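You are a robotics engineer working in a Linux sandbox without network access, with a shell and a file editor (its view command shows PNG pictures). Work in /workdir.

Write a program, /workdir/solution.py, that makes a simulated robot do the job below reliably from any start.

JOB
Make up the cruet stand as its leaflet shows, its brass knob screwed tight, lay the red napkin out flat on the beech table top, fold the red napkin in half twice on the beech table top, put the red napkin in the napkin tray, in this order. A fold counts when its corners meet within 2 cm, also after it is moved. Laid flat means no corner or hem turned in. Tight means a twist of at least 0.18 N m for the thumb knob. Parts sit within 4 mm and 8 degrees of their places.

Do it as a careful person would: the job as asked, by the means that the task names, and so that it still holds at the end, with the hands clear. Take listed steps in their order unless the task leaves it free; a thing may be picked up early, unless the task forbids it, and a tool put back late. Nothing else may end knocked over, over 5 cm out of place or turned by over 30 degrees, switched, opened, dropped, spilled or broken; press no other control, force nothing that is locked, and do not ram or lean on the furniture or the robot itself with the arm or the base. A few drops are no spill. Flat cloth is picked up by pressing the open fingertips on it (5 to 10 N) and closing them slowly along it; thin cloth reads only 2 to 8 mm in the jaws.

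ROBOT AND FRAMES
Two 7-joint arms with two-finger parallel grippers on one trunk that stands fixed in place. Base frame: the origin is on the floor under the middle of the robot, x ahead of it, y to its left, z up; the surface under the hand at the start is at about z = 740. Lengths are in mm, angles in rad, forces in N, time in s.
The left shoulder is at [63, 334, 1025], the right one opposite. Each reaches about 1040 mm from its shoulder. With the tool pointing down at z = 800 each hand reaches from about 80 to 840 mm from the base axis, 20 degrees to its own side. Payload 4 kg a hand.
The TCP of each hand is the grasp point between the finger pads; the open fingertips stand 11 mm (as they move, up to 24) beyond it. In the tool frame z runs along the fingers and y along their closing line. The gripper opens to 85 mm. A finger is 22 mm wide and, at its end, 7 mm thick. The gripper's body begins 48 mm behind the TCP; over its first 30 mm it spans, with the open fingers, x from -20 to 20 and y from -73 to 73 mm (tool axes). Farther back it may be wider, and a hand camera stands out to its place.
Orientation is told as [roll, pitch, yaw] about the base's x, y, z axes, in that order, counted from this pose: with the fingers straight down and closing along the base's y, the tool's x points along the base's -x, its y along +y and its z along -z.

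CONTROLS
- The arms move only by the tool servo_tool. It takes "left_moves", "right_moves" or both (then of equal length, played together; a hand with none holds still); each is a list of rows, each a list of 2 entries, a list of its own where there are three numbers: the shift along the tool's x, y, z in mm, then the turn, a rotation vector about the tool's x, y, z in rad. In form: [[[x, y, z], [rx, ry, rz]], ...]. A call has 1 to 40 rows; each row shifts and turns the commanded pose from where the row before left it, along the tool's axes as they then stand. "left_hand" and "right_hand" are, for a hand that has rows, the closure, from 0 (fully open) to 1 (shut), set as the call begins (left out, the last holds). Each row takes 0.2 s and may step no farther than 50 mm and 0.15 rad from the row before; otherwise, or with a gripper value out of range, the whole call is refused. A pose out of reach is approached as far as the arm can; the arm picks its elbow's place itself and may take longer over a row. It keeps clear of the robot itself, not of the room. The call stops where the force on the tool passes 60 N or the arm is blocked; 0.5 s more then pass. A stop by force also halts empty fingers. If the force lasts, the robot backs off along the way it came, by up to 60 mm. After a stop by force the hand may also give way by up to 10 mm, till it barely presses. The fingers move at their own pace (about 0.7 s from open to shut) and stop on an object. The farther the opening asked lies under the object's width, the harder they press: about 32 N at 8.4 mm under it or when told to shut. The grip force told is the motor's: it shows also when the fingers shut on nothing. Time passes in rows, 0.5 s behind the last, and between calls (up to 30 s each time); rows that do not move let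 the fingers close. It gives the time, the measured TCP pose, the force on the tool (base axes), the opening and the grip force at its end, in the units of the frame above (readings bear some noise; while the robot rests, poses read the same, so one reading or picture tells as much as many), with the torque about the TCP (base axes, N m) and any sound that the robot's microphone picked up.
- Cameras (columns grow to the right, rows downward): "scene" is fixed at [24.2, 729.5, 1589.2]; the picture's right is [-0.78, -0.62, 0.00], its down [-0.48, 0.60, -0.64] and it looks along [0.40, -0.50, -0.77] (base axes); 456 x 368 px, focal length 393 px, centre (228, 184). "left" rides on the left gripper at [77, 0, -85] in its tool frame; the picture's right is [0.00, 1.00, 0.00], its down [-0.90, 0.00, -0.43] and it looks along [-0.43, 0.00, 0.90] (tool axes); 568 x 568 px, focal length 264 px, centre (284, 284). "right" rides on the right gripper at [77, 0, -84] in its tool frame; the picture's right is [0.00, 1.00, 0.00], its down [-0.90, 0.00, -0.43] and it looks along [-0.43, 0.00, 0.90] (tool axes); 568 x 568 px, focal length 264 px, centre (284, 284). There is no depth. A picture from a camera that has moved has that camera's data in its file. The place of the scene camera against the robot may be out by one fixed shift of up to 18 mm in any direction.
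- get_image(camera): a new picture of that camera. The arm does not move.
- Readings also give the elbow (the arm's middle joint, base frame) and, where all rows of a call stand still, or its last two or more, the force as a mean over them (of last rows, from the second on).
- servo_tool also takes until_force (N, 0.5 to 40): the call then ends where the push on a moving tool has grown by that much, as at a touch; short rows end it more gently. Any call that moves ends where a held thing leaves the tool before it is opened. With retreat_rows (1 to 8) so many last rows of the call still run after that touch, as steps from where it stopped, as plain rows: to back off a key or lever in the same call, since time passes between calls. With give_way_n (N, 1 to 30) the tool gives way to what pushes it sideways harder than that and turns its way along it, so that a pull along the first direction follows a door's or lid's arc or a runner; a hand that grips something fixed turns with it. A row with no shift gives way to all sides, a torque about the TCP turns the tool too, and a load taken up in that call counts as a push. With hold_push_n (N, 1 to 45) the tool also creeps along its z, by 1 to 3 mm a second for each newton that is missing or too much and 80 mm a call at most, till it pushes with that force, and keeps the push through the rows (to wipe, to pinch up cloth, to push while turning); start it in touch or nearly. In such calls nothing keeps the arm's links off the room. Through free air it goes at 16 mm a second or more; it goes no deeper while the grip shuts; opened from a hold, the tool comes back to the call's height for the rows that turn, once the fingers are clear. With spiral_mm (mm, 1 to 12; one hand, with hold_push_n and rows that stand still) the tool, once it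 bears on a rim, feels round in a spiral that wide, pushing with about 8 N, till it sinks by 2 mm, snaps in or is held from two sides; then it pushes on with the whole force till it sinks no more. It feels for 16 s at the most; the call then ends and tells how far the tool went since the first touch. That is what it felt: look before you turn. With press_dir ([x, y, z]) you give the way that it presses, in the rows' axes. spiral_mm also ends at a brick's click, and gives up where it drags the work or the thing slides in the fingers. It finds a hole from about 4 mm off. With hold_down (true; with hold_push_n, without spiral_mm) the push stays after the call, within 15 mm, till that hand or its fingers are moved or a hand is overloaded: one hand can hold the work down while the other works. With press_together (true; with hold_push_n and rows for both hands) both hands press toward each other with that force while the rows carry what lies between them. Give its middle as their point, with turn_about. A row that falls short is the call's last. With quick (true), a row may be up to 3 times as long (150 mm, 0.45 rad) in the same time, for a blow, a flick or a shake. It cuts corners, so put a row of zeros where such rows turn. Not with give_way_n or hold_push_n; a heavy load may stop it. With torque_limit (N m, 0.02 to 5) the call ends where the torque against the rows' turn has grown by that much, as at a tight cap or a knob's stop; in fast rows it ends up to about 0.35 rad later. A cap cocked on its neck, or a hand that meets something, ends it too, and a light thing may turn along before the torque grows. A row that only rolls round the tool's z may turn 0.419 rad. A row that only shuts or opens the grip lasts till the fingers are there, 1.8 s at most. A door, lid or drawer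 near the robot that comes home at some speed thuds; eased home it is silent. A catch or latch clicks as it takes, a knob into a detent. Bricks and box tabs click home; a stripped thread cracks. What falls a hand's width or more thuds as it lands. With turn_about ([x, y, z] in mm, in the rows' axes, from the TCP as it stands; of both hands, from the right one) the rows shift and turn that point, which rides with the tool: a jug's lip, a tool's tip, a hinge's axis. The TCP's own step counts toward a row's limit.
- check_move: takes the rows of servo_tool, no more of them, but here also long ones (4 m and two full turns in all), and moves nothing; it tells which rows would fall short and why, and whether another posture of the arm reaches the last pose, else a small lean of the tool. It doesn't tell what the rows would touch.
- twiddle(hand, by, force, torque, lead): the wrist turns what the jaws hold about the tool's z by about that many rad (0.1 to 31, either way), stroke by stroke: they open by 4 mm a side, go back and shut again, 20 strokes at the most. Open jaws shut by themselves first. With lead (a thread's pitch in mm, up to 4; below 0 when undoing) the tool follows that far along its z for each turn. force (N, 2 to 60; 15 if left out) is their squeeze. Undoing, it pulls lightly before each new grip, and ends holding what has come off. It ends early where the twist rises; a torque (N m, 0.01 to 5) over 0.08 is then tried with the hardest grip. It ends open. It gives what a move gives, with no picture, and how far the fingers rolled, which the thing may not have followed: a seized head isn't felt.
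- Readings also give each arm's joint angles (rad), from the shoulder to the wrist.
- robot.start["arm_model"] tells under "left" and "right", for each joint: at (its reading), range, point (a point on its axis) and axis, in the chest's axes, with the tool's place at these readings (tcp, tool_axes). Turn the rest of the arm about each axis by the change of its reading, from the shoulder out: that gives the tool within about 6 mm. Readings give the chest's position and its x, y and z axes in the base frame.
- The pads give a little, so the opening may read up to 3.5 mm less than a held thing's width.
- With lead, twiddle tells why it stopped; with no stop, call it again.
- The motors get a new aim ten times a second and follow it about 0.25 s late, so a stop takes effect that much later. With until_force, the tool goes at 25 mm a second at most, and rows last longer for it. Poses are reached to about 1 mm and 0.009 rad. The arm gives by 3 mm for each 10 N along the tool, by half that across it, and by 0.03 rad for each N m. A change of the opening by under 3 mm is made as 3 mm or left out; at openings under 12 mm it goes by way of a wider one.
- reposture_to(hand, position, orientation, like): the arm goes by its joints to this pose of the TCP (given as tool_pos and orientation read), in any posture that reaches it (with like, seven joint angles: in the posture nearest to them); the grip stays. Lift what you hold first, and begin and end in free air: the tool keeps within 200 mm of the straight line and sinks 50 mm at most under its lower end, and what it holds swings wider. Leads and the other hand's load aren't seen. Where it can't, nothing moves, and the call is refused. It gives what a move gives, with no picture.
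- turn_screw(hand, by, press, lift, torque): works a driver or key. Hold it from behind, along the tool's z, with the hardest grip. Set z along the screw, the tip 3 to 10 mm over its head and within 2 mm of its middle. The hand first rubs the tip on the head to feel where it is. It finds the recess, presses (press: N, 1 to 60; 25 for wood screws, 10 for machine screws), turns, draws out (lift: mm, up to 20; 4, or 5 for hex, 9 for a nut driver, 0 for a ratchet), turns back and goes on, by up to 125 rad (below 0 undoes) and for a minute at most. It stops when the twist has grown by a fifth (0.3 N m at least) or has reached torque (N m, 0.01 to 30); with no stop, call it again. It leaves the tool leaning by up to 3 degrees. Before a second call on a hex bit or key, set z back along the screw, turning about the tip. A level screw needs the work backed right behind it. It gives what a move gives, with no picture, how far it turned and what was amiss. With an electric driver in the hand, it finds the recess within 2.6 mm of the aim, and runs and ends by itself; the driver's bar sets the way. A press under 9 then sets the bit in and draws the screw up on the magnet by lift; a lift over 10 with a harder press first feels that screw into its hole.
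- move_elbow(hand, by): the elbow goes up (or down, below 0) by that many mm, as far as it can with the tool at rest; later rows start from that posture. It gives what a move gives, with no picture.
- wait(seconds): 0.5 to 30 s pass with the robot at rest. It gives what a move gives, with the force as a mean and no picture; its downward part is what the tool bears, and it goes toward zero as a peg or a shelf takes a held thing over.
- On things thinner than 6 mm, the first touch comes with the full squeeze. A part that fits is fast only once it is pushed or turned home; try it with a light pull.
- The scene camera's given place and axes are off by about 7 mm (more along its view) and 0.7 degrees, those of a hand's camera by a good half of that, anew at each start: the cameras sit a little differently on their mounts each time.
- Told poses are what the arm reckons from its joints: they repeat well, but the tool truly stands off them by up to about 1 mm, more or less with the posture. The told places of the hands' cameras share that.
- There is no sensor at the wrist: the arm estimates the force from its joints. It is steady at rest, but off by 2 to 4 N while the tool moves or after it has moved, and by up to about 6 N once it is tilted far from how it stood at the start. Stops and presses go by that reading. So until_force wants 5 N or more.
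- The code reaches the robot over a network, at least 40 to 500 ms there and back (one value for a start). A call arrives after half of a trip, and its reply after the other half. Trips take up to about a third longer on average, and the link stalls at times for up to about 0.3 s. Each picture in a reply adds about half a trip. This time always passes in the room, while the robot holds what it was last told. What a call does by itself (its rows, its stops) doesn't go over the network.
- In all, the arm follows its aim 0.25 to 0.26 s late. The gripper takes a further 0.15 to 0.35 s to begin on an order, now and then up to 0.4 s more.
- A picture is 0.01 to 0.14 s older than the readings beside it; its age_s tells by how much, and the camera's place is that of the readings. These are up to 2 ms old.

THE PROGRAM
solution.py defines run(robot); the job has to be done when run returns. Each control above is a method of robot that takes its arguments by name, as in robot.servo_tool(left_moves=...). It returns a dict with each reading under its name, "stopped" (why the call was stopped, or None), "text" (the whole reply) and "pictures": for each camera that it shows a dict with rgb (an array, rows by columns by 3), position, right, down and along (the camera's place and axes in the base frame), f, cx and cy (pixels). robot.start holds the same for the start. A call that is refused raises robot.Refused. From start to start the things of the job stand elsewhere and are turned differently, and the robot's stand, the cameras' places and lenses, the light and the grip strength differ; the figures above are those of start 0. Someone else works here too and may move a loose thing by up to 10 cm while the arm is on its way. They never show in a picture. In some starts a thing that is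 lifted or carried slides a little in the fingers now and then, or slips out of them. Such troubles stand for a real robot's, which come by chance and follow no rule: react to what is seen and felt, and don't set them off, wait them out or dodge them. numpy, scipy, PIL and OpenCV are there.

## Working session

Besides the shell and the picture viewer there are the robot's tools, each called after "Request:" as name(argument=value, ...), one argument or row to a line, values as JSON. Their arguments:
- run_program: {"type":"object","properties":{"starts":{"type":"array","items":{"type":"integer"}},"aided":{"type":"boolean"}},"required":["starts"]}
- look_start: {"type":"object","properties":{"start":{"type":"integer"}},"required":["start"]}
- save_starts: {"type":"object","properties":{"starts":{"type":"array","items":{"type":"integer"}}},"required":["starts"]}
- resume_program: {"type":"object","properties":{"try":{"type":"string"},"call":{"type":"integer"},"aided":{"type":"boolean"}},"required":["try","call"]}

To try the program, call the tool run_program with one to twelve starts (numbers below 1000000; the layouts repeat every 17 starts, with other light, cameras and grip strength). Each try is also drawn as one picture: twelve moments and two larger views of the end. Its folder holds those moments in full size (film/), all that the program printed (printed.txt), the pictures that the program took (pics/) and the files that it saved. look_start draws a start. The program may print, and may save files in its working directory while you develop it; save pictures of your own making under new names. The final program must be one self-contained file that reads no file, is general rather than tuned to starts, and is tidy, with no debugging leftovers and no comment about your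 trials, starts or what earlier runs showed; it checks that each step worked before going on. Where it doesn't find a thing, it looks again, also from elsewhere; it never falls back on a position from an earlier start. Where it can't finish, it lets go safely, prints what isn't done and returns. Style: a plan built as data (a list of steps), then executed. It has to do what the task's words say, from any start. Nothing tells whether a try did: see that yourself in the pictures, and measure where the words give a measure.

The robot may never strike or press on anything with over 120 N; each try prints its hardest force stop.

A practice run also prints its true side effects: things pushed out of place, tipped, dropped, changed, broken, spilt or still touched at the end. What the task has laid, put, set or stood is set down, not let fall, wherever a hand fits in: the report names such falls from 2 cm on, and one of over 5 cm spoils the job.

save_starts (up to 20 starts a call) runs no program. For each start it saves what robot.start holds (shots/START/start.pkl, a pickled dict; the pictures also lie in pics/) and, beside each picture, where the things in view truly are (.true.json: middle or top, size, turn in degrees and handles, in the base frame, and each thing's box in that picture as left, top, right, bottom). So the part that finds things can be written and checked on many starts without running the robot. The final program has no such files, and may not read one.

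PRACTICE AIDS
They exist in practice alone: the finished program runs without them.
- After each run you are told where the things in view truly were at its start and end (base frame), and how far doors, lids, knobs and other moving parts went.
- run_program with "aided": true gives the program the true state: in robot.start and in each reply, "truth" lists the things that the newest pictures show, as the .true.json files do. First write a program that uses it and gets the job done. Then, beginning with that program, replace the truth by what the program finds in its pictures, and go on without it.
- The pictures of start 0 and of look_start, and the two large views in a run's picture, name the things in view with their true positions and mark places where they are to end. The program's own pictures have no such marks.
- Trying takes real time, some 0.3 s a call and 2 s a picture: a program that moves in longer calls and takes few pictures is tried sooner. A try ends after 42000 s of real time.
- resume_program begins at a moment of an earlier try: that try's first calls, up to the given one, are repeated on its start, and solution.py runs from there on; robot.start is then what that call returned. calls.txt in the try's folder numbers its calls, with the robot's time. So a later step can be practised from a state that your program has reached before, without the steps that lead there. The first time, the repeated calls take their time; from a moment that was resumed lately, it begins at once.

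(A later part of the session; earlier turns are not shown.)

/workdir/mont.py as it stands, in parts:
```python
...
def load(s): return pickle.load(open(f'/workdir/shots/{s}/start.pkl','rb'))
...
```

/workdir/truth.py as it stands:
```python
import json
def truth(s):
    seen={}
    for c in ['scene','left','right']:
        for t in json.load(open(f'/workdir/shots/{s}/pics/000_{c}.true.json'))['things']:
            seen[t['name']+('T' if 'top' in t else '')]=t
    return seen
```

View /workdir/v/layouts.png

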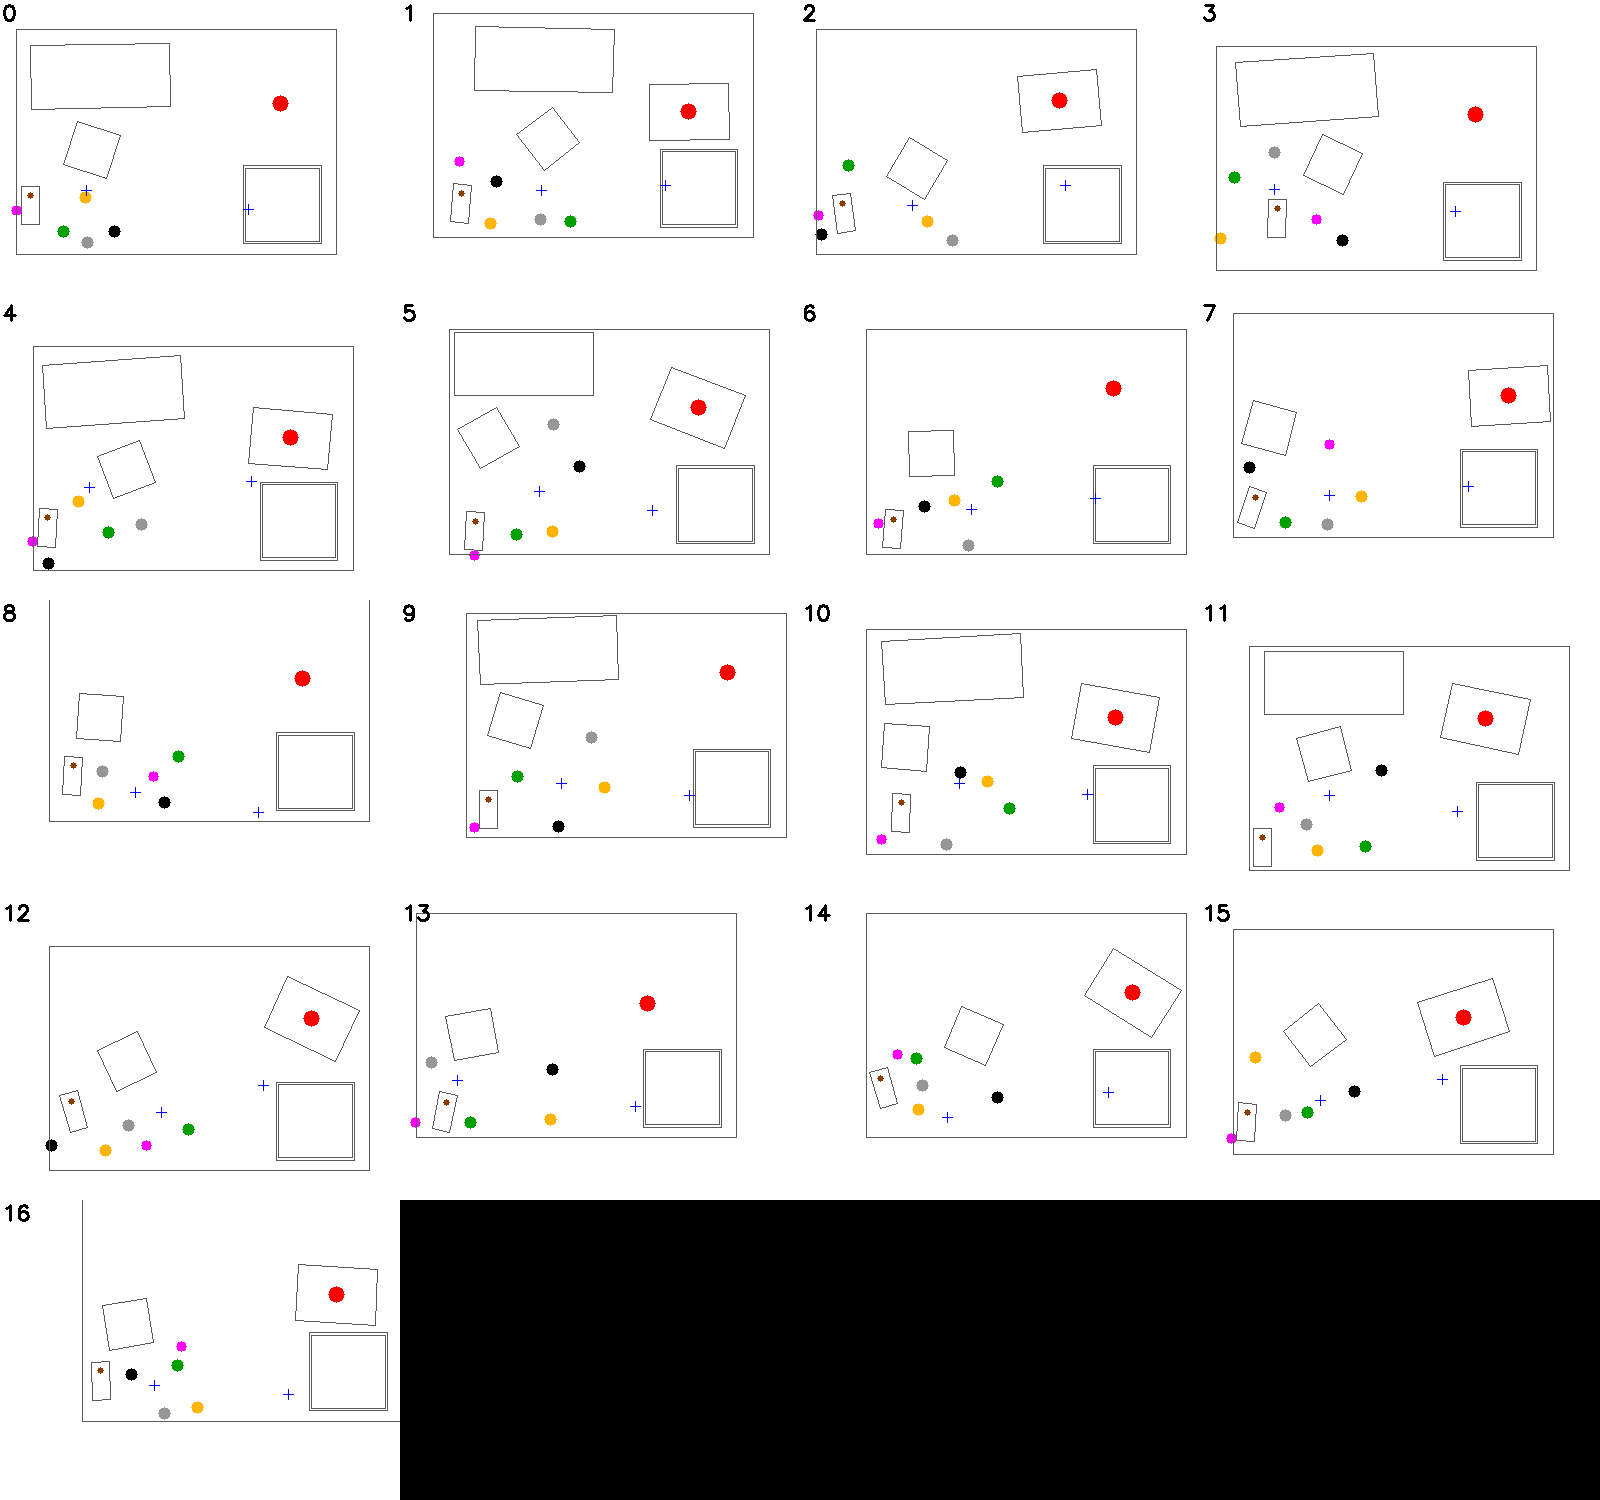

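```bash
cd /workdir; cat > solution.py <<'E'
import numpy as np, time, json, os
from scipy.spatial.transform import Rotation as Rot
R0=np.diag([-1.,1,-1])
def ori(roll=0,pitch=0,yaw=0): return Rot.from_euler('xyz',[roll,pitch,yaw]).as_matrix()@R0
class B:
    def __init__(s,robot): s.r=robot; s.s=dict(robot.start)
    def pose(s,h): return np.array(s.s[h+'_tool_pos']), ori(*s.s[h+'_orientation'])
    def go(s,h,p,R,step=45,**kw):
        p0,Ra=s.pose(h); p=np.array(p,float)
        rv=Rot.from_matrix(Ra.T@R).as_rotvec()
        n=int(max(1,np.ceil(np.linalg.norm(p-p0)/step),np.ceil(np.linalg.norm(rv)/0.14)))
        rows=[];Rc=Ra
        for i in range(n):
            rows.append([(Rc.T@(p-p0)/n).tolist(),(rv/n).tolist()]); Rc=Rc@Rot.from_rotvec(rv/n).as_matrix()
        t=time.time()
        r=s.r.servo_tool(**{h+'_moves':rows},**kw); s.s.update(r)
        print(h,p,n,'->',r[h+'_tool_pos'],r[h+'_orientation'],r['stopped'],r['time_s'],list(r['pictures']),round(time.time()-t,2))
        return r
    def look(s,h,cam,target,yaw=0):
        pass
def run(robot):
    b=B(robot)
    print(os.getcwd(), [k for k in dir(robot) if not k.startswith('_')])
    print(json.dumps(robot.start.get('truth')))
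    r=b.go('left',[640,332,930],ori(0,-0.75,0)); print(r['text'])
    t=time.time(); r=robot.get_image(camera='left'); print(r.keys(), r['text'],time.time()-t)
    b.go('left',[690,230,930],ori(0,-0.75,0)); robot.get_image(camera='left')
    b.go('left',[690,430,930],ori(0,-0.75,0)); robot.get_image(camera='left')
    b.go('left',[620,358,900],ori(0,0,0)); robot.get_image(camera='left')
    b.go('left',[480,540,880],ori(0,0,0)); robot.get_image(camera='left')
    b.go('left',[400,370,870],ori(0,0,0)); robot.get_image(camera='left')
    b.go('right',[765,-213,880],ori(0,0,0)); robot.get_image(camera='right')
    r=robot.check_move(left_moves=[[[0,0,100],[0,0,0]],[[-600,0,0],[0,0,0]]]); print(r)
E
```

```text
(no output)
```

Request:
run_program(
  starts=[0],
  aided=true,
)

```text
start 0: the program ran to its end; ended at 18 s after 15 calls; force stops 0; side effects: none; picture: runs/002_start0/film.png
truly, at the start (base frame, mm): cruet stand middle [625.0, 358.0, 803.0], turned -108.0 degrees; handle post middle [487.0, 543.0, 796.0], turned -90.0 degrees; salt shaker middle [344.0, 370.0, 778.0], turned -42.0 degrees; pepper shaker middle [376.0, 288.0, 778.0], turned 62.0 degrees; sesame oil cruet middle [481.0, 378.0, 784.0], turned -110.0 degrees; rice vinegar cruet middle [376.0, 443.0, 784.0], turned -11.0 degrees; thumb knob middle [441.0, 585.0, 751.0], turned -153.0 degrees; red napkin middle [765.0, -213.0, 770.0], its own corners [[749.0, -84.0, 759.0], [663.0, -251.0, 756.0], [801.0, -341.0, 757.0], [862.0, -172.0, 757.0]], 32% lying open; beech table top top [648.0, 100.0, 740.0], turned -90.0 degrees; napkin tray top [458.0, -220.0, 745.0], turned -90.0 degrees; napkin tray middle [458.0, -220.0, 754.0], turned -90.0 degrees; peg board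 middle [457.0, 543.0, 755.0], turned -90.0 degrees; leaflet middle [848.0, 332.0, 873.0], turned -89.0 degrees
truly, at the end (base frame, mm): cruet stand middle [625.0, 358.0, 803.0], turned -108.0 degrees; handle post middle [487.0, 543.0, 796.0], turned -90.0 degrees; salt shaker middle [344.0, 370.0, 778.0], turned -42.0 degrees; pepper shaker middle [376.0, 288.0, 778.0], turned 62.0 degrees; sesame oil cruet middle [481.0, 378.0, 784.0], turned -110.0 degrees; rice vinegar cruet middle [376.0, 443.0, 784.0], turned -11.0 degrees; thumb knob middle [441.0, 585.0, 751.0], turned -153.0 degrees; red napkin middle [765.0, -213.0, 770.0], its own corners [[749.0, -84.0, 759.0], [663.0, -251.0, 756.0], [801.0, -341.0, 757.0], [862.0, -172.0, 757.0]], 32% lying open; napkin tray top [458.0, -220.0, 745.0], turned -90.0 degrees; linen basket middle [764.0, -214.0, 758.0], turned -111.0 degrees; peg board middle [457.0, 543.0, 755.0], turned -90.0 degrees; napkin tray middle [458.0, -220.0, 754.0], turned -90.0 degrees; leaflet middle [848.0, 332.0, 873.0], turned -89.0 degrees
02, 0.0] None 17.3 [] 2.05
{'stopped': None, 'text': 'left hand would fall short: row 2 (row 2: joint 7 at its end (1 is at the shoulder); short by 209.0 mm and 0.0 rad; no clear posture reaches the last pose from here)', 'left hand would fall short': 'row 2 (row 2: joint 7 at its end (1 is at the shoulder); short by 209.0 mm and 0.0 rad; no clear posture reaches the last pose from here)', 'truth': [{'name': 'cruet stand', 'centre': [625.0, 358.0, 803.0], 'size': [136.0, 136.0, 126.0], 'yaw': -108.0, 'tilt': 0, 'foot_top_z': [740.0, 866.0]}, {'name': 'handle post', 'centre': [487.0, 543.0, 796.0], 'size': [20.0, 20.0, 88.0], 'yaw': -90.0, 'tilt': 0, 'foot_top_z': [752.0, 840.0]}, {'name': 'salt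 shaker', 'centre': [344.0, 370.0, 778.0], 'size': [36.0, 36.0, 76.0], 'yaw': -42.0, 'tilt': 0, 'foot_top_z': [740.0, 816.0]}, {'name': 'pepper shaker', 'centre': [376.0, 288.0, 778.0], 'size': [36.0, 36.0, 76.0], 'yaw': 62.0, 'tilt': 0, 'foot_top_z': [740.0, 816.0]}, {'name': 'sesame oil cruet', 'centre': [481.0, 378.0, 784.0], 'size': [36.0, 36.0, 88.0], 'yaw': -110.0, 'tilt': 0, 'foot_top_z': [740.0, 828.0]}, {'name': 'rice vinegar cruet', 'centre': [376.0, 443.0, 784.0], 'size': [36.0, 36.0, 88.0], 'yaw': -11.0, 'tilt': 0, 'foot_top_z': [740.0, 828.0]}, {'name': 'thumb knob', 'centre': [441.0, 585.0, 751.0], 'size': [28.0, 28.0, 22.0], 'yaw': -153.0, 'tilt': 0, 'foot_top_z': [740.0, 762.0]}, {'name': 'red napkin', 'centre': [765.0, -213.0, 770.0], 'corners': [[862.0, -172.0, 757.0], [734.0, -90.0, 763.0], [663.0, -251.0, 756.0], [801.0, -341.0, 757.0]], 'top_z': 801.0, 'own_corners': [[749.0, -84.0, 759.0], [663.0, -251.0, 756.0], [801.0, -341.0, 757.0], [862.0, -172.0, 757.0]], 'lies_open': 0.32}, {'name': 'beech table top', 'top': [648.0, 100.0, 740.0], 'size': [970.0, 680.0], 'yaw': -90.0}, {'name': 'napkin tray', 'top': [458.0, -220.0, 745.0], 'size': [222.0, 222.0], 'yaw': -90.0}, {'name': 'linen basket', 'centre': [764.0, -214.0, 758.0], 'size': [240.0, 170.0, 36.0], 'yaw': -111.0, 'tilt': 0, 'foot_top_z': [740.0, 776.0]}, {'name': 'peg board', 'centre': [457.0, 543.0, 755.0], 'size': [55.0, 115.0, 30.0], 'yaw': -90.0, 'tilt': 0, 'foot_top_z': [740.0, 770.0]}, {'name': 'napkin tray', 'centre': [458.0, -220.0, 754.0], 'size': [236.0, 236.0, 28.0], 'yaw': -90.0, 'tilt': 0, 'foot_top_z': [740.0, 768.0]}, {'name': 'leaflet', 'centre': [848.0, 332.0, 873.0], 'size': [420.0, 193.0, 265.0], 'yaw': -89.0, 'tilt': 0, 'foot_top_z': [740.0, 1005.0]}], 'pictures': {}}
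```

```bash
cd /workdir; ls -R runs | head -70; cut -c1-400 runs/002_start0/printed.txt | head -50; cat runs/002_start0/calls.txt
```

```text
runs:
002_start0

runs/002_start0:
calls.txt
film
film.png
pics
printed.txt
solution.py

runs/002_start0/film:
00_0s.png
01_0s.png
02_7s.png
03_7s.png
04_7s.png
05_12s.png
06_12s.png
07_17s.png
08_17s.png
09_17s.png
10_18s.png
11_18s.png

runs/002_start0/pics:
000_left.json
000_left.png
000_right.json
000_right.png
000_scene.json
000_scene.png
002_left.json
002_left.png
004_left.json
004_left.png
007_left.json
007_left.png
009_left.json
009_left.png
011_left.json
011_left.png
014_left.json
014_left.png
017_right.json
017_right.png
/workdir/runs/002_start0 ['Refused', 'start']
[{"name": "cruet stand", "centre": [625.0, 358.0, 803.0], "size": [136.0, 136.0, 126.0], "yaw": -108.0, "tilt": 0, "foot_top_z": [740.0, 866.0]}, {"name": "handle post", "centre": [487.0, 543.0, 796.0], "size": [20.0, 20.0, 88.0], "yaw": -90.0, "tilt": 0, "foot_top_z": [752.0, 840.0]}, {"name": "salt shaker", "centre": [344.0, 370.0, 778.0], "size": [36.0, 36.0, 76.0], "yaw": -42.0, "tilt": 0, "fo
left [640. 332. 930.] 6 -> [640.5, 332.2, 930.6] [0.0, -0.749, -0.002] None 2.5 [] 1.62
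time_s: 2.5
left_tool_pos: [640.5, 332.2, 930.6]
left_orientation: [0.0, -0.749, -0.002]
left_wrist_force: [-0.7, 0.4, -0.5]
left_wrist_torque: [-0.13, -0.01, -0.08]
left_grip_width: 85.1
left_grip_force: 0.2
left_joint angles: [0.703, 0.614, 1.03, 2.075, -1.827, 0.545, -1.492]
left_elbow: [254.0, 177.0, 1366.1]
right_tool_pos: [444.6, -117.2, 1064.4]
right_orientation: [0.0, 0.0, 0.0]
right_wrist_force: [0.9, 0.0, 0.3]
right_wrist_torque: [-0.08, 0.08, 0.24]
right_grip_width: 85.1
right_grip_force: 0.1
right_joint angles: [0.103, 0.372, -0.593, 1.407, 0.208, 1.426, 2.447]
right_elbow: [209.0, -321.0, 1417.9]
left joints allow a turn about the tool's z of: [5.236, -2.967]
chest position: [0.1, 0.1, 1024.8]
chest axes: [[1.0, 0.0, 0.0], [0.0, 1.0, 0.0], [0.0, 0.0, 1.0]]
dict_keys(['stopped', 'text', 'taken', 'truth', 'pictures']) taken 0.5841972827911377
left [690. 230. 930.] 3 -> [689.9, 229.9, 929.0] [0.0, -0.749, 0.007] None 4.4 [] 1.03
left [690. 430. 930.] 5 -> [690.9, 430.9, 930.8] [0.002, -0.749, -0.001] None 6.8 [] 1.36
left [620. 358. 900.] 6 -> [619.2, 358.9, 900.2] [0.005, -0.004, 0.0] None 9.4 [] 1.46
left [480. 540. 880.] 6 -> [480.7, 539.0, 879.1] [-0.012, -0.002, -0.004] None 11.7 [] 1.38
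left [400. 370. 870.] 5 -> [399.9, 370.2, 869.0] [0.012, 0.0, -0.002] None 13.9 [] 1.27
right [ 765. -213.  880.] 9 -> [764.6, -212.7, 879.9] [0.0, 0.002, 0.0] None 17.3 [] 2.05
{'stopped': None, 'text': 'left hand would fall short: row 2 (row 2: joint 7 at its end (1 is at the shoulder); short by 209.0 mm and 0.0 rad; no clear posture reaches the last pose from here)', 'left hand would fall short': 'row 2 (row 2: joint 7 at its end (1 is at the shoulder); short by 209.0 mm and 0.0 rad; no clear posture reaches the last pose from here)', 'truth': [{'name': 'cruet stand', 
1 2.5 s servo_tool
2 2.7 s get_image
3 4.4 s servo_tool
4 4.7 s get_image
5 6.8 s servo_tool
6 7.1 s get_image
7 9.4 s servo_tool
8 9.6 s get_image
9 11.7 s servo_tool
10 12.0 s get_image
11 13.9 s servo_tool
12 14.2 s get_image
13 17.3 s servo_tool
14 17.6 s get_image
15 18.0 s check_move
```

```bash
cd /workdir; cat > m.py <<'E'
#!/usr/bin/env python3
# m.py out cols scale [rot] files...
import sys,cv2,numpy as np
out,cols,sc=sys.argv[1],int(sys.argv[2]),float(sys.argv[3]); fs=sys.argv[4:]; rot=False
if fs[0]=='rot': rot=True; fs=fs[1:]
ims=[]
for f in fs:
    crop=None
    if '@' in f: f,c=f.split('@'); crop=[int(x) for x in c.split(',')]
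    im=cv2.imread(f)
    if crop: im=im[crop[1]:crop[3],crop[0]:crop[2]]
    if rot: im=im[::-1,::-1].copy()
    im=cv2.resize(im,None,fx=sc,fy=sc,interpolation=cv2.INTER_CUBIC if sc>1 else cv2.INTER_AREA)
    cv2.putText(im,f.split('/')[-1][:-4][:22],(3,14),0,.45,(0,255,255),1)
    ims.append(im)
H=max(i.shape[0] for i in ims);W=max(i.shape[1] for i in ims)
ims=[cv2.copyMakeBorder(i,0,H-i.shape[0],0,W-i.shape[1],0) for i in ims]
while len(ims)%cols: ims.append(ims[0]*0)
cv2.imwrite(out,np.vstack([np.hstack(ims[i:i+cols]) for i in range(0,len(ims),cols)]))
E
P=runs/002_start0/pics; python3 m.py v/a.png 2 1.5 rot $P/007_left.png@0,0,568,470 $P/004_left.png@0,0,568,470;  python3 m.py v/b.png 2 1.3 $P/009_left.png@0,0,568,470 $P/011_left.png@0,0,568,470 $P/014_left.png@0,0,568,470 $P/017_right.png@0,0,568,470
```

```text
(no output)
```

View /workdir/v/a.png

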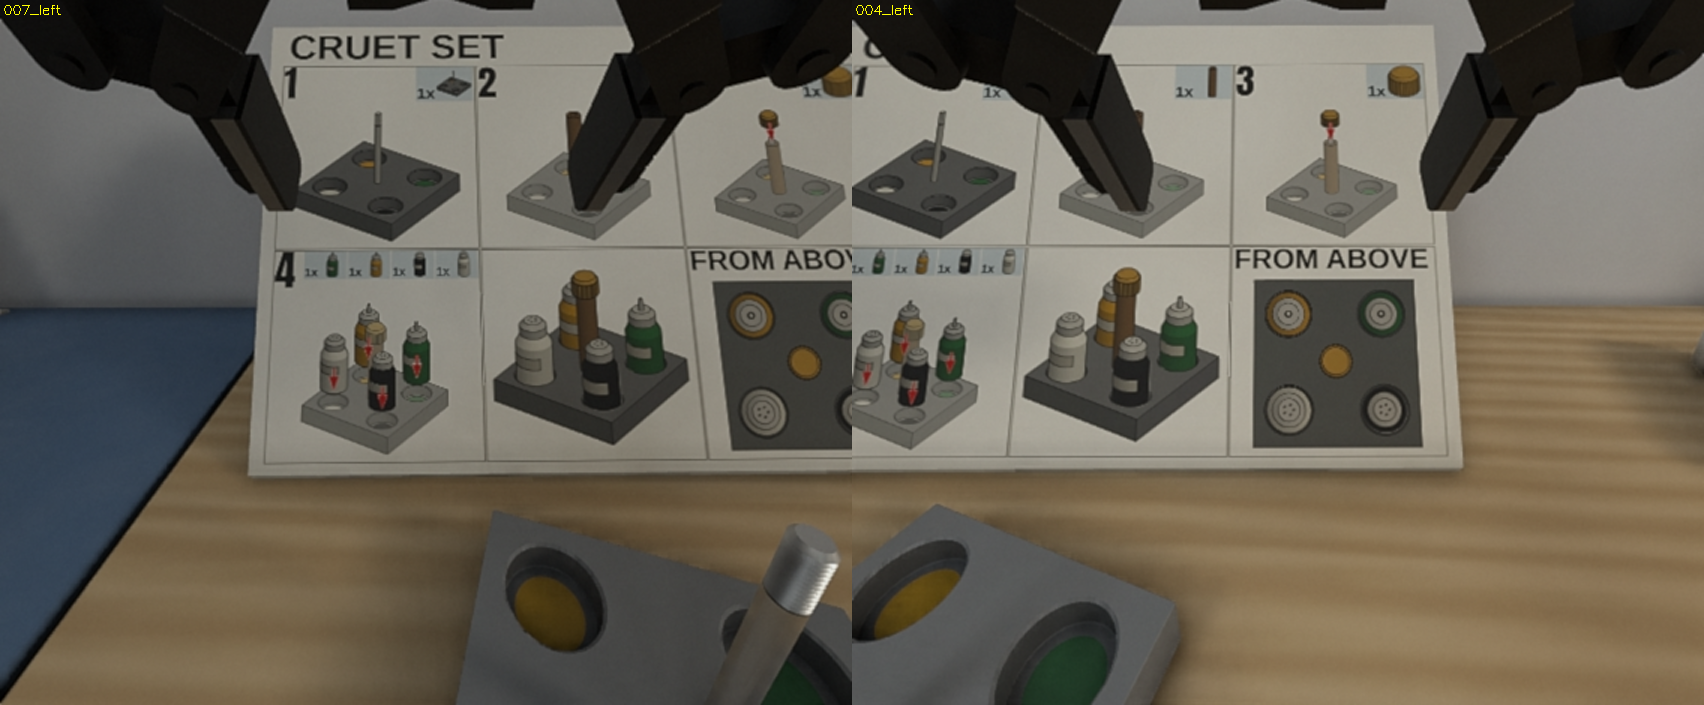

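View /workdir/v/b.png

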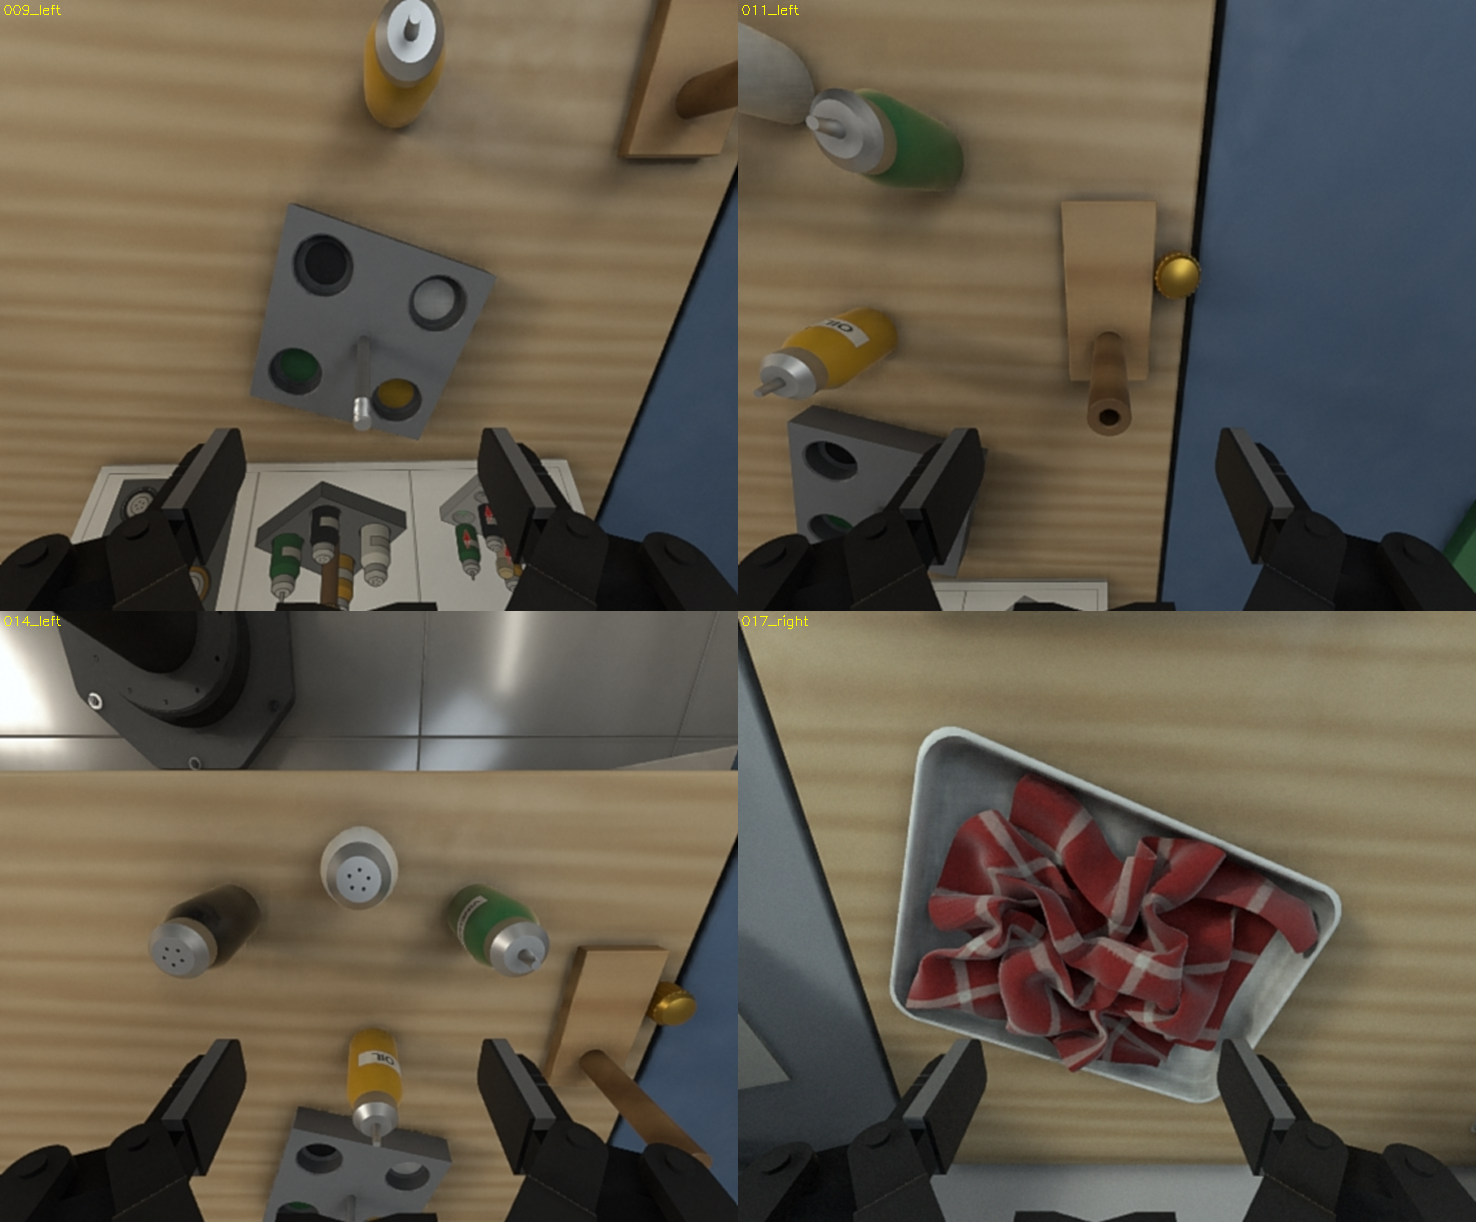

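```bash
cd /workdir; python3 - <<'E'
import numpy as np
from truth import truth
for s in range(17):
    T=truth(s); n=T['red napkin']; c=np.array(n['centre'])
    tb=np.array(T['beech table topT']['top'])
    print(s,(c-tb)[:2],n['lies_open'],n['top_z'],[(np.array(p)-[c[0],c[1],740]).astype(int).tolist() for p in n['own_corners']], 'stand',(np.array(T['cruet stand']['centre'])-tb)[:2])
E
cat > lib0.py <<'E'
import numpy as np, time, json, os
from scipy.spatial.transform import Rotation as Rot
R0=np.diag([-1.,1,-1])
def ori(roll=0,pitch=0,yaw=0): return Rot.from_euler('xyz',[roll,pitch,yaw]).as_matrix()@R0
class B:
    def __init__(s,robot): s.r=robot; s.s=dict(robot.start)
    def pose(s,h): return np.array(s.s[h+'_tool_pos']), ori(*s.s[h+'_orientation'])
    def rows(s,h,p,R,n):
        p0,Ra=s.pose(h); rv=Rot.from_matrix(Ra.T@R).as_rotvec(); rows=[];Rc=Ra
        for i in range(n):
            rows.append([(Rc.T@(p-p0)/n).tolist(),(rv/n).tolist()]); Rc=Rc@Rot.from_rotvec(rv/n).as_matrix()
        return rows
    def go2(s,T,step=45,**kw):
        n=1
        T={h:(np.array(p,float),s.pose(h)[1] if R is None else R) for h,(p,R) in T.items()}
        for h,(p,R) in T.items():
            p0,Ra=s.pose(h); rv=Rot.from_matrix(Ra.T@R).as_rotvec()
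            n=int(max(n,np.ceil(np.linalg.norm(p-p0)/step),np.ceil(np.linalg.norm(rv)/0.14)))
        n=min(n,40)
        return s.call('servo_tool',list(T),**{h+'_moves':s.rows(h,p,R,n) for h,(p,R) in T.items()},**kw)
    def go(s,h,p,R=None,step=45,**kw): return s.go2({h:(p,R)},step,**kw)
    def call(s,name,hs,**kw):
        t=time.time(); r=getattr(s.r,name)(**kw); s.s.update(r)
        print(name,*[f"{h} {r[h+'_tool_pos']} {r[h+'_orientation']} F{r[h+'_wrist_force']} w{r[h+'_grip_width']} g{r[h+'_grip_force']}" for h in hs],r['stopped'],r['time_s'],round(time.time()-t,1),{k:v for k,v in r.items() if not k.startswith(('left_','right_','chest','left joints','right joints')) and k not in('text','truth','pictures','stopped','time_s')})
        return r
    def grip(s,h,c,n=1,**kw): return s.call('servo_tool',[h],**{h+'_moves':[[[0,0,0],[0,0,0]]]*n,h+'_hand':c},**kw)
    def pic(s,c):
        r=s.r.get_image(camera=c); s.s['truth']=r.get('truth'); n=s.thing('red napkin')
        if n: print('  pic',c,n.get('own_corners'),n.get('lies_open'),n.get('top_z'))
        return r['pictures'][c]
    def thing(s,n):
        for t in s.s.get('truth') or []:
            if t['name']==n: return t
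E
cat lib0.py > solution.py; cat >> solution.py <<'E'
def run(robot):
    b=B(robot); n=b.thing('red napkin'); c=np.array(n['centre'])
    for i in range(3): b.grip('left',0)
    for i in range(3): b.call('servo_tool',['left'],left_moves=[[[1,0,0],[0,0,0]]])
    b.go('right',[c[0],c[1],880],ori(),right_hand=0.4)
    b.go('right',[c[0],c[1],785],ori(),until_force=6)
    b.pic('right')
    b.grip('right',1)
    b.go('right',[c[0],c[1],1100],ori(),step=30)
    b.pic('right'); b.pic('scene')
    b.go2({'right':([520,0,1100],ori()),'left':([450,300,1000],ori(-1.2,0,0)@Rot.from_rotvec([0,0,1.57]).as_matrix())},step=30)
    b.pic('right'); b.pic('scene'); b.pic('left')
    b.go('right',[520,0,800],ori(),step=30)
    b.grip('right',0.4)
    b.go('right',[520,0,950],ori(),right_hand=0)
    b.pic('right')
E
```

```text
0 [ 117. -313.] 0.32 801.0 [[-16, 129, 19], [-102, -38, 16], [36, -128, 17], [97, 41, 17]] stand [-23. 258.]
1 [  43. -289.] 0.33 801.0 [[-64, 113, 19], [-80, -74, 16], [81, -106, 17], [74, 74, 17]] stand [-39. 137.]
2 [ 126. -250.] 0.32 801.0 [[-71, 108, 19], [-74, -79, 16], [89, -100, 17], [69, 79, 17]] stand [-80. 181.]
3 [ 135. -299.] 0.32 801.0 [[6, 130, 19], [-106, -20, 16], [14, -132, 17], [102, 24, 17]] stand [-18. 133.]
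4 [  63. -293.] 0.32 801.0 [[-51, 119, 19], [-88, -64, 16], [69, -114, 17], [81, 65, 17]] stand [-33. 203.]
5 [ 105. -267.] 0.32 801.0 [[-16, 129, 19], [-102, -37, 16], [35, -128, 17], [97, 40, 17]] stand [ 12. 368.]
6 [ 164. -265.] 0.32 801.0 [[11, 129, 19], [-107, -16, 16], [9, -133, 17], [103, 20, 17]] stand [-34. 288.]
7 [  91. -350.] 0.32 801.0 [[-68, 111, 19], [-77, -76, 16], [85, -102, 17], [71, 77, 17]] stand [ -7. 376.]
8 [  94. -280.] 0.32 801.0 [[-113, 63, 19], [-30, -104, 16], [124, -48, 17], [25, 102, 17]] stand [-26. 333.]
9 [ 162. -307.] 0.32 801.0 [[-114, 61, 19], [-28, -105, 16], [125, -46, 17], [23, 102, 17]] stand [ 15. 336.]
10 [  74. -270.] 0.32 801.0 [[-40, 123, 19], [-93, -57, 16], [60, -119, 17], [87, 58, 17]] stand [-15. 367.]
11 [ 123. -228.] 0.32 801.0 [[-35, 125, 19], [-96, -53, 16], [54, -122, 17], [89, 54, 17]] stand [ 13. 259.]
12 [ 121. -308.] 0.32 801.0 [[-6, 129, 19], [-104, -30, 16], [27, -131, 17], [100, 33, 17]] stand [ -8. 251.]
13 [  68. -214.] 0.32 801.0 [[-31, 126, 19], [-97, -49, 16], [50, -124, 17], [91, 51, 17]] stand [-27. 317.]
14 [ 101. -321.] 0.32 801.0 [[9, 129, 19], [-108, -17, 16], [9, -133, 17], [102, 20, 17]] stand [-31. 160.]
15 [  76. -211.] 0.31 801.0 [[-94, 90, 19], [-55, -93, 16], [109, -76, 17], [49, 93, 17]] stand [ 21. 239.]
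16 [  45. -284.] 0.31 801.0 [[-55, 118, 19], [-86, -67, 16], [73, -111, 17], [79, 69, 17]] stand [-46. 349.]
```

Request:
run_program(
  starts=[0],
  aided=true,
)

```text
start 0: the program ran to its end; ended at 35 s after 21 calls; force stops 0; side effects: none; picture: runs/003_start0/film.png
truly, at the start (base frame, mm): cruet stand middle [625.0, 358.0, 803.0], turned -108.0 degrees; handle post middle [487.0, 543.0, 796.0], turned -90.0 degrees; salt shaker middle [344.0, 370.0, 778.0], turned -42.0 degrees; pepper shaker middle [376.0, 288.0, 778.0], turned 62.0 degrees; sesame oil cruet middle [481.0, 378.0, 784.0], turned -110.0 degrees; rice vinegar cruet middle [376.0, 443.0, 784.0], turned -11.0 degrees; thumb knob middle [441.0, 585.0, 751.0], turned -153.0 degrees; red napkin middle [765.0, -213.0, 770.0], its own corners [[749.0, -84.0, 759.0], [663.0, -251.0, 756.0], [801.0, -341.0, 757.0], [862.0, -172.0, 757.0]], 32% lying open; beech table top top [648.0, 100.0, 740.0], turned -90.0 degrees; napkin tray top [458.0, -220.0, 745.0], turned -90.0 degrees; napkin tray middle [458.0, -220.0, 754.0], turned -90.0 degrees; peg board middle [457.0, 543.0, 755.0], turned -90.0 degrees; leaflet middle [848.0, 332.0, 873.0], turned -89.0 degrees
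truly, at the end (base frame, mm): cruet stand middle [625.0, 358.0, 803.0], turned -108.0 degrees; handle post middle [487.0, 543.0, 796.0], turned -90.0 degrees; salt shaker middle [344.0, 370.0, 778.0], turned -42.0 degrees; pepper shaker middle [376.0, 288.0, 778.0], turned 62.0 degrees; sesame oil cruet middle [481.0, 378.0, 784.0], turned -110.0 degrees; rice vinegar cruet middle [376.0, 443.0, 784.0], turned -11.0 degrees; thumb knob middle [441.0, 585.0, 751.0], turned -153.0 degrees; red napkin middle [521.0, 4.0, 760.0], its own corners [[521.0, 30.0, 743.0], [457.0, -11.0, 746.0], [462.0, 6.0, 741.0], [563.0, 1.0, 741.0]], 21% lying open; beech table top top [648.0, 100.0, 740.0], turned -90.0 degrees; napkin tray top [458.0, -220.0, 745.0], turned -90.0 degrees; napkin tray middle [458.0, -220.0, 754.0], turned -90.0 degrees; peg board middle [457.0, 543.0, 755.0], turned -90.0 degrees; linen basket middle [764.0, -214.0, 758.0], turned -111.0 degrees; leaflet middle [848.0, 332.0, 873.0], turned -89.0 degrees
02.2, 375.1, 1092.5] [0.0, -0.002, -0.002] F[0.0, 0.0, 0.0] w85.1 g0.1 None 1.4 1.0 {}
servo_tool left [502.2, 375.1, 1092.5] [0.0, -0.002, -0.002] F[0.0, 0.0, 0.0] w85.1 g0.0 None 2.3 0.6 {}
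servo_tool left [502.2, 375.1, 1092.5] [0.0, -0.002, -0.002] F[0.0, 0.0, 0.0] w85.1 g0.0 None 3.3 0.6 {}
servo_tool left [500.9, 375.4, 1092.6] [0.0, -0.002, -0.002] F[-0.2, -0.1, 0.1] w85.1 g0.0 None 4.3 0.6 {}
servo_tool left [501.0, 375.4, 1092.6] [0.0, -0.002, -0.002] F[-0.1, -0.2, 0.0] w85.1 g0.2 None 5.2 0.6 {}
servo_tool left [499.6, 375.5, 1092.7] [0.0, -0.002, -0.002] F[-0.3, -0.3, 0.3] w85.1 g0.1 None 6.2 0.7 {}
servo_tool right [765.2, -214.1, 880.6] [0.0, 0.0, 0.0] F[-1.8, 0.3, 1.3] w51.2 g0.1 None 9.2 1.9 {}
servo_tool right [764.5, -213.1, 783.7] [-0.002, 0.002, 0.0] F[-0.1, -0.5, 1.1] w51.2 g0.3 None 13.8 8.2 {}
  pic right [[742.0, -82.0, 762.0], [663.0, -252.0, 756.0], [801.0, -341.0, 757.0], [863.0, -173.0, 757.0]] 0.33 802.0
servo_tool right [764.6, -211.7, 785.8] [0.0, -0.004, 0.0] F[-1.5, 0.1, 3.1] w2.6 g6.2 None 20.0 41.7 {}
servo_tool right [763.5, -213.0, 898.1] [-0.002, -0.005, 0.0] F[0.5, 0.9, -0.2] w2.3 g5.9 None 21.9 15.6 {'right hand out of reach, approached as far as the arm can': 'row 5 (row 5: joint 4 at its end (1 is at the shoulder); short by 29.0 mm and 0.0 rad)'}
  pic right [[727.0, -122.0, 757.0], [696.0, -243.0, 757.0], [744.0, -304.0, 757.0], [864.0, -173.0, 757.0]] 0.23 896.0
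  pic scene [[727.0, -122.0, 757.0], [696.0, -243.0, 757.0], [744.0, -304.0, 758.0], [864.0, -173.0, 757.0]] 0.23 896.0
servo_tool right [520.1, -0.3, 1100.5] [0.004, -0.002, 0.0] F[0.0, -0.6, 0.5] w2.3 g5.8 left [449.9, 299.6, 1000.0] [0.007, -1.201, -1.578] F[-0.3, 0.9, 0.6] w85.1 g0.1 None 26.6 28.0 {}
  pic right [[499.0, 18.0, 900.0], [459.0, -7.0, 950.0], [466.0, 6.0, 890.0], [570.0, -12.0, 850.0]] 0.16 1099.0
  pic scene [[501.0, 13.0, 899.0], [463.0, -13.0, 949.0], [470.0, -2.0, 889.0], [551.0, 10.0, 848.0]] 0.15 1099.0
  pic left [[501.0, 14.0, 899.0], [461.0, -11.0, 949.0], [469.0, 1.0, 889.0], [564.0, -3.0, 849.0]] 0.16 1099.0
servo_tool right [519.3, -0.4, 799.5] [0.002, 0.003, 0.0] F[-0.6, -0.7, 3.4] w2.3 g5.9 None 30.8 19.2 {}
servo_tool right [519.7, -0.9, 800.1] [0.002, 0.002, 0.0] F[-0.3, -0.7, 2.6] w50.5 g0.1 None 32.6 6.2 {}
servo_tool right [519.2, 0.7, 950.4] [0.004, 0.002, 0.0] F[-2.0, -0.6, -0.3] w85.1 g0.0 None 34.2 3.0 {}
  pic right [[521.0, 30.0, 743.0], [457.0, -11.0, 746.0], [462.0, 6.0, 741.0], [563.0, 1.0, 741.0]] 0.21 803.0
```

```bash
cd /workdir; cat runs/003_start0/calls.txt | tr '\n' ';'; P=runs/003_start0/pics; ls $P | grep png | tr '\n' ' '; python3 m.py v/a.png 3 1 $(ls $P/*.png | grep -v 000_ | tail -6)
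```

```text
1 1.4 s servo_tool;2 2.3 s servo_tool;3 3.3 s servo_tool;4 4.3 s servo_tool;5 5.2 s servo_tool;6 6.2 s servo_tool;7 9.2 s servo_tool;8 13.8 s servo_tool;9 14.1 s get_image;10 20.0 s servo_tool;11 21.9 s servo_tool;12 22.2 s get_image;13 22.6 s get_image;14 26.6 s servo_tool;15 26.9 s get_image;16 27.3 s get_image;17 27.7 s get_image;18 30.8 s servo_tool;19 32.6 s servo_tool;20 34.2 s servo_tool;21 34.5 s get_image;000_left.png 000_right.png 000_scene.png 011_right.png 015_right.png 016_scene.png 018_right.png 019_scene.png 020_left.png 025_right.png 
```

View /workdir/v/a.png

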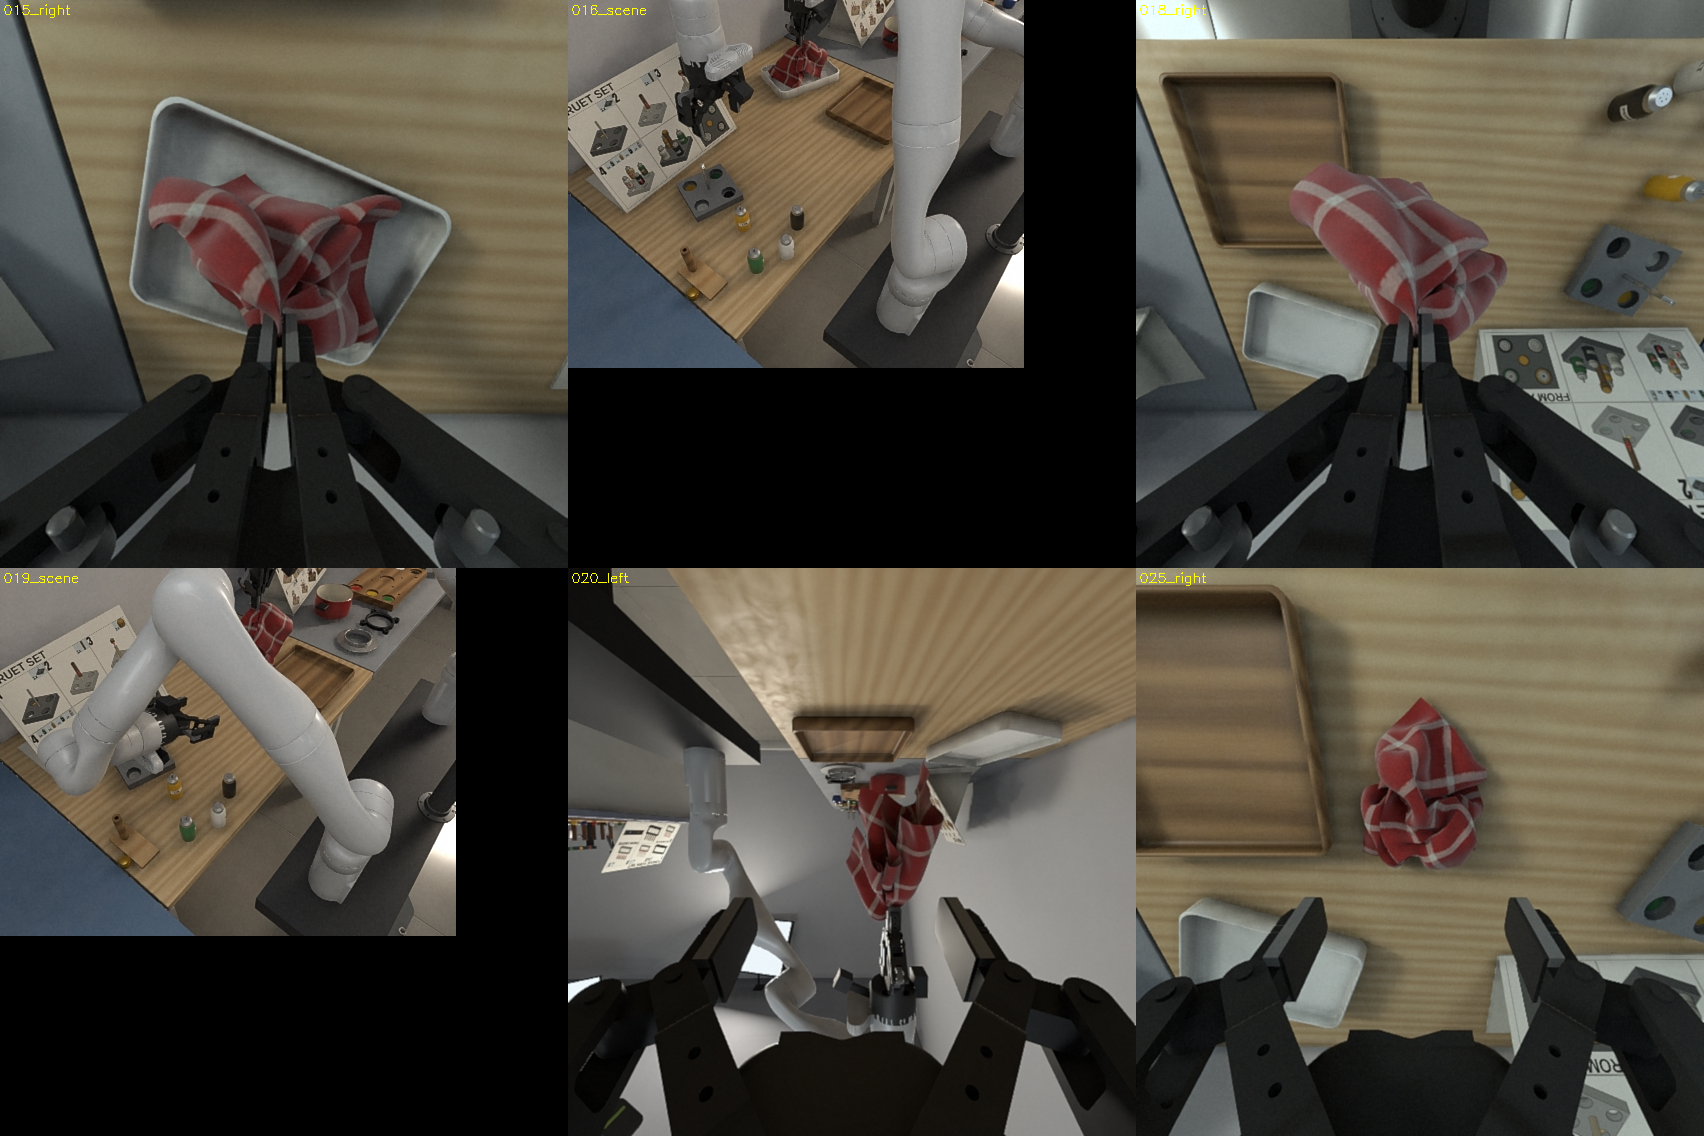

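```bash
cd /workdir; cat > pv.py <<'E'
import json,cv2,numpy as np
def loadpic(f):
    f=f[:-4] if f.endswith('.png') else f
    d=json.load(open(f+'.json')); d={k:(np.array(v) if isinstance(v,list) else v) for k,v in d.items()}
    d['rgb']=cv2.imread(f+'.png')[:,:,::-1].copy(); return d
def proj(c,P):
    d=np.asarray(P,float)-c['position']; z=d@c['along']
    return np.stack([c['cx']+c['f']*(d@c['right'])/z,c['cy']+c['f']*(d@c['down'])/z],-1)
E
python3 - <<'E'
from pv import *
c=loadpic('runs/002_start0/pics/017_right')
im=cv2.resize(c['rgb'][70:400,100:480,::-1],None,fx=3,fy=3,interpolation=cv2.INTER_CUBIC)
for i,p in enumerate(proj(c,[[749.0, -84.0, 759.0], [663.0, -251.0, 756.0], [801.0, -341.0, 757.0], [862.0, -172.0, 757.0]])):
    q=tuple(((p-[100,70])*3).astype(int)); cv2.circle(im,q,6,(0,255,0),1); cv2.putText(im,str(i),q,0,.8,(0,255,255),2)
cv2.imwrite('v/a.png',im)
E
cat lib0.py > solution.py; cat >> solution.py <<'E'
def Rz(a): return Rot.from_rotvec([0,0,a]).as_matrix()
def run(robot):
    b=B(robot); n=b.thing('red napkin'); c=np.array(n['centre']); C=np.array(n['own_corners'])
    for i in range(6): b.call('servo_tool',['left'],left_moves=[[[0.4,0,0],[0,0,0]]])
    d=c-C[1]; d[2]=0; d/=np.linalg.norm(d); g=C[1]+d*20; yaw=np.arctan2(d[1],d[0])
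    b.go('right',[g[0],g[1],830],ori(0,0,yaw),right_hand=0.55)
    b.pic('right')
    b.go('right',[g[0],g[1],760],ori(0,0,yaw),until_force=6)
    b.pic('right')
    b.grip('right',1,n=3,hold_push_n=6)
    b.pic('right')
    b.go('right',[g[0]-30,g[1]+10,950],ori(0,0,yaw),step=30)
    b.go2({'right':([480,0,1230],ori(0,0,0)),'left':([450,260,1000],ori(-1.4,0,0)@Rz(1.57))},step=30)
    b.call('wait',['right'],seconds=1)
    b.pic('left')
    for k in range(1,6):
        b.go('right',[480,0,1230],ori(0,0,k*0.6)); b.pic('left')
E
```

```text
(no output)
```

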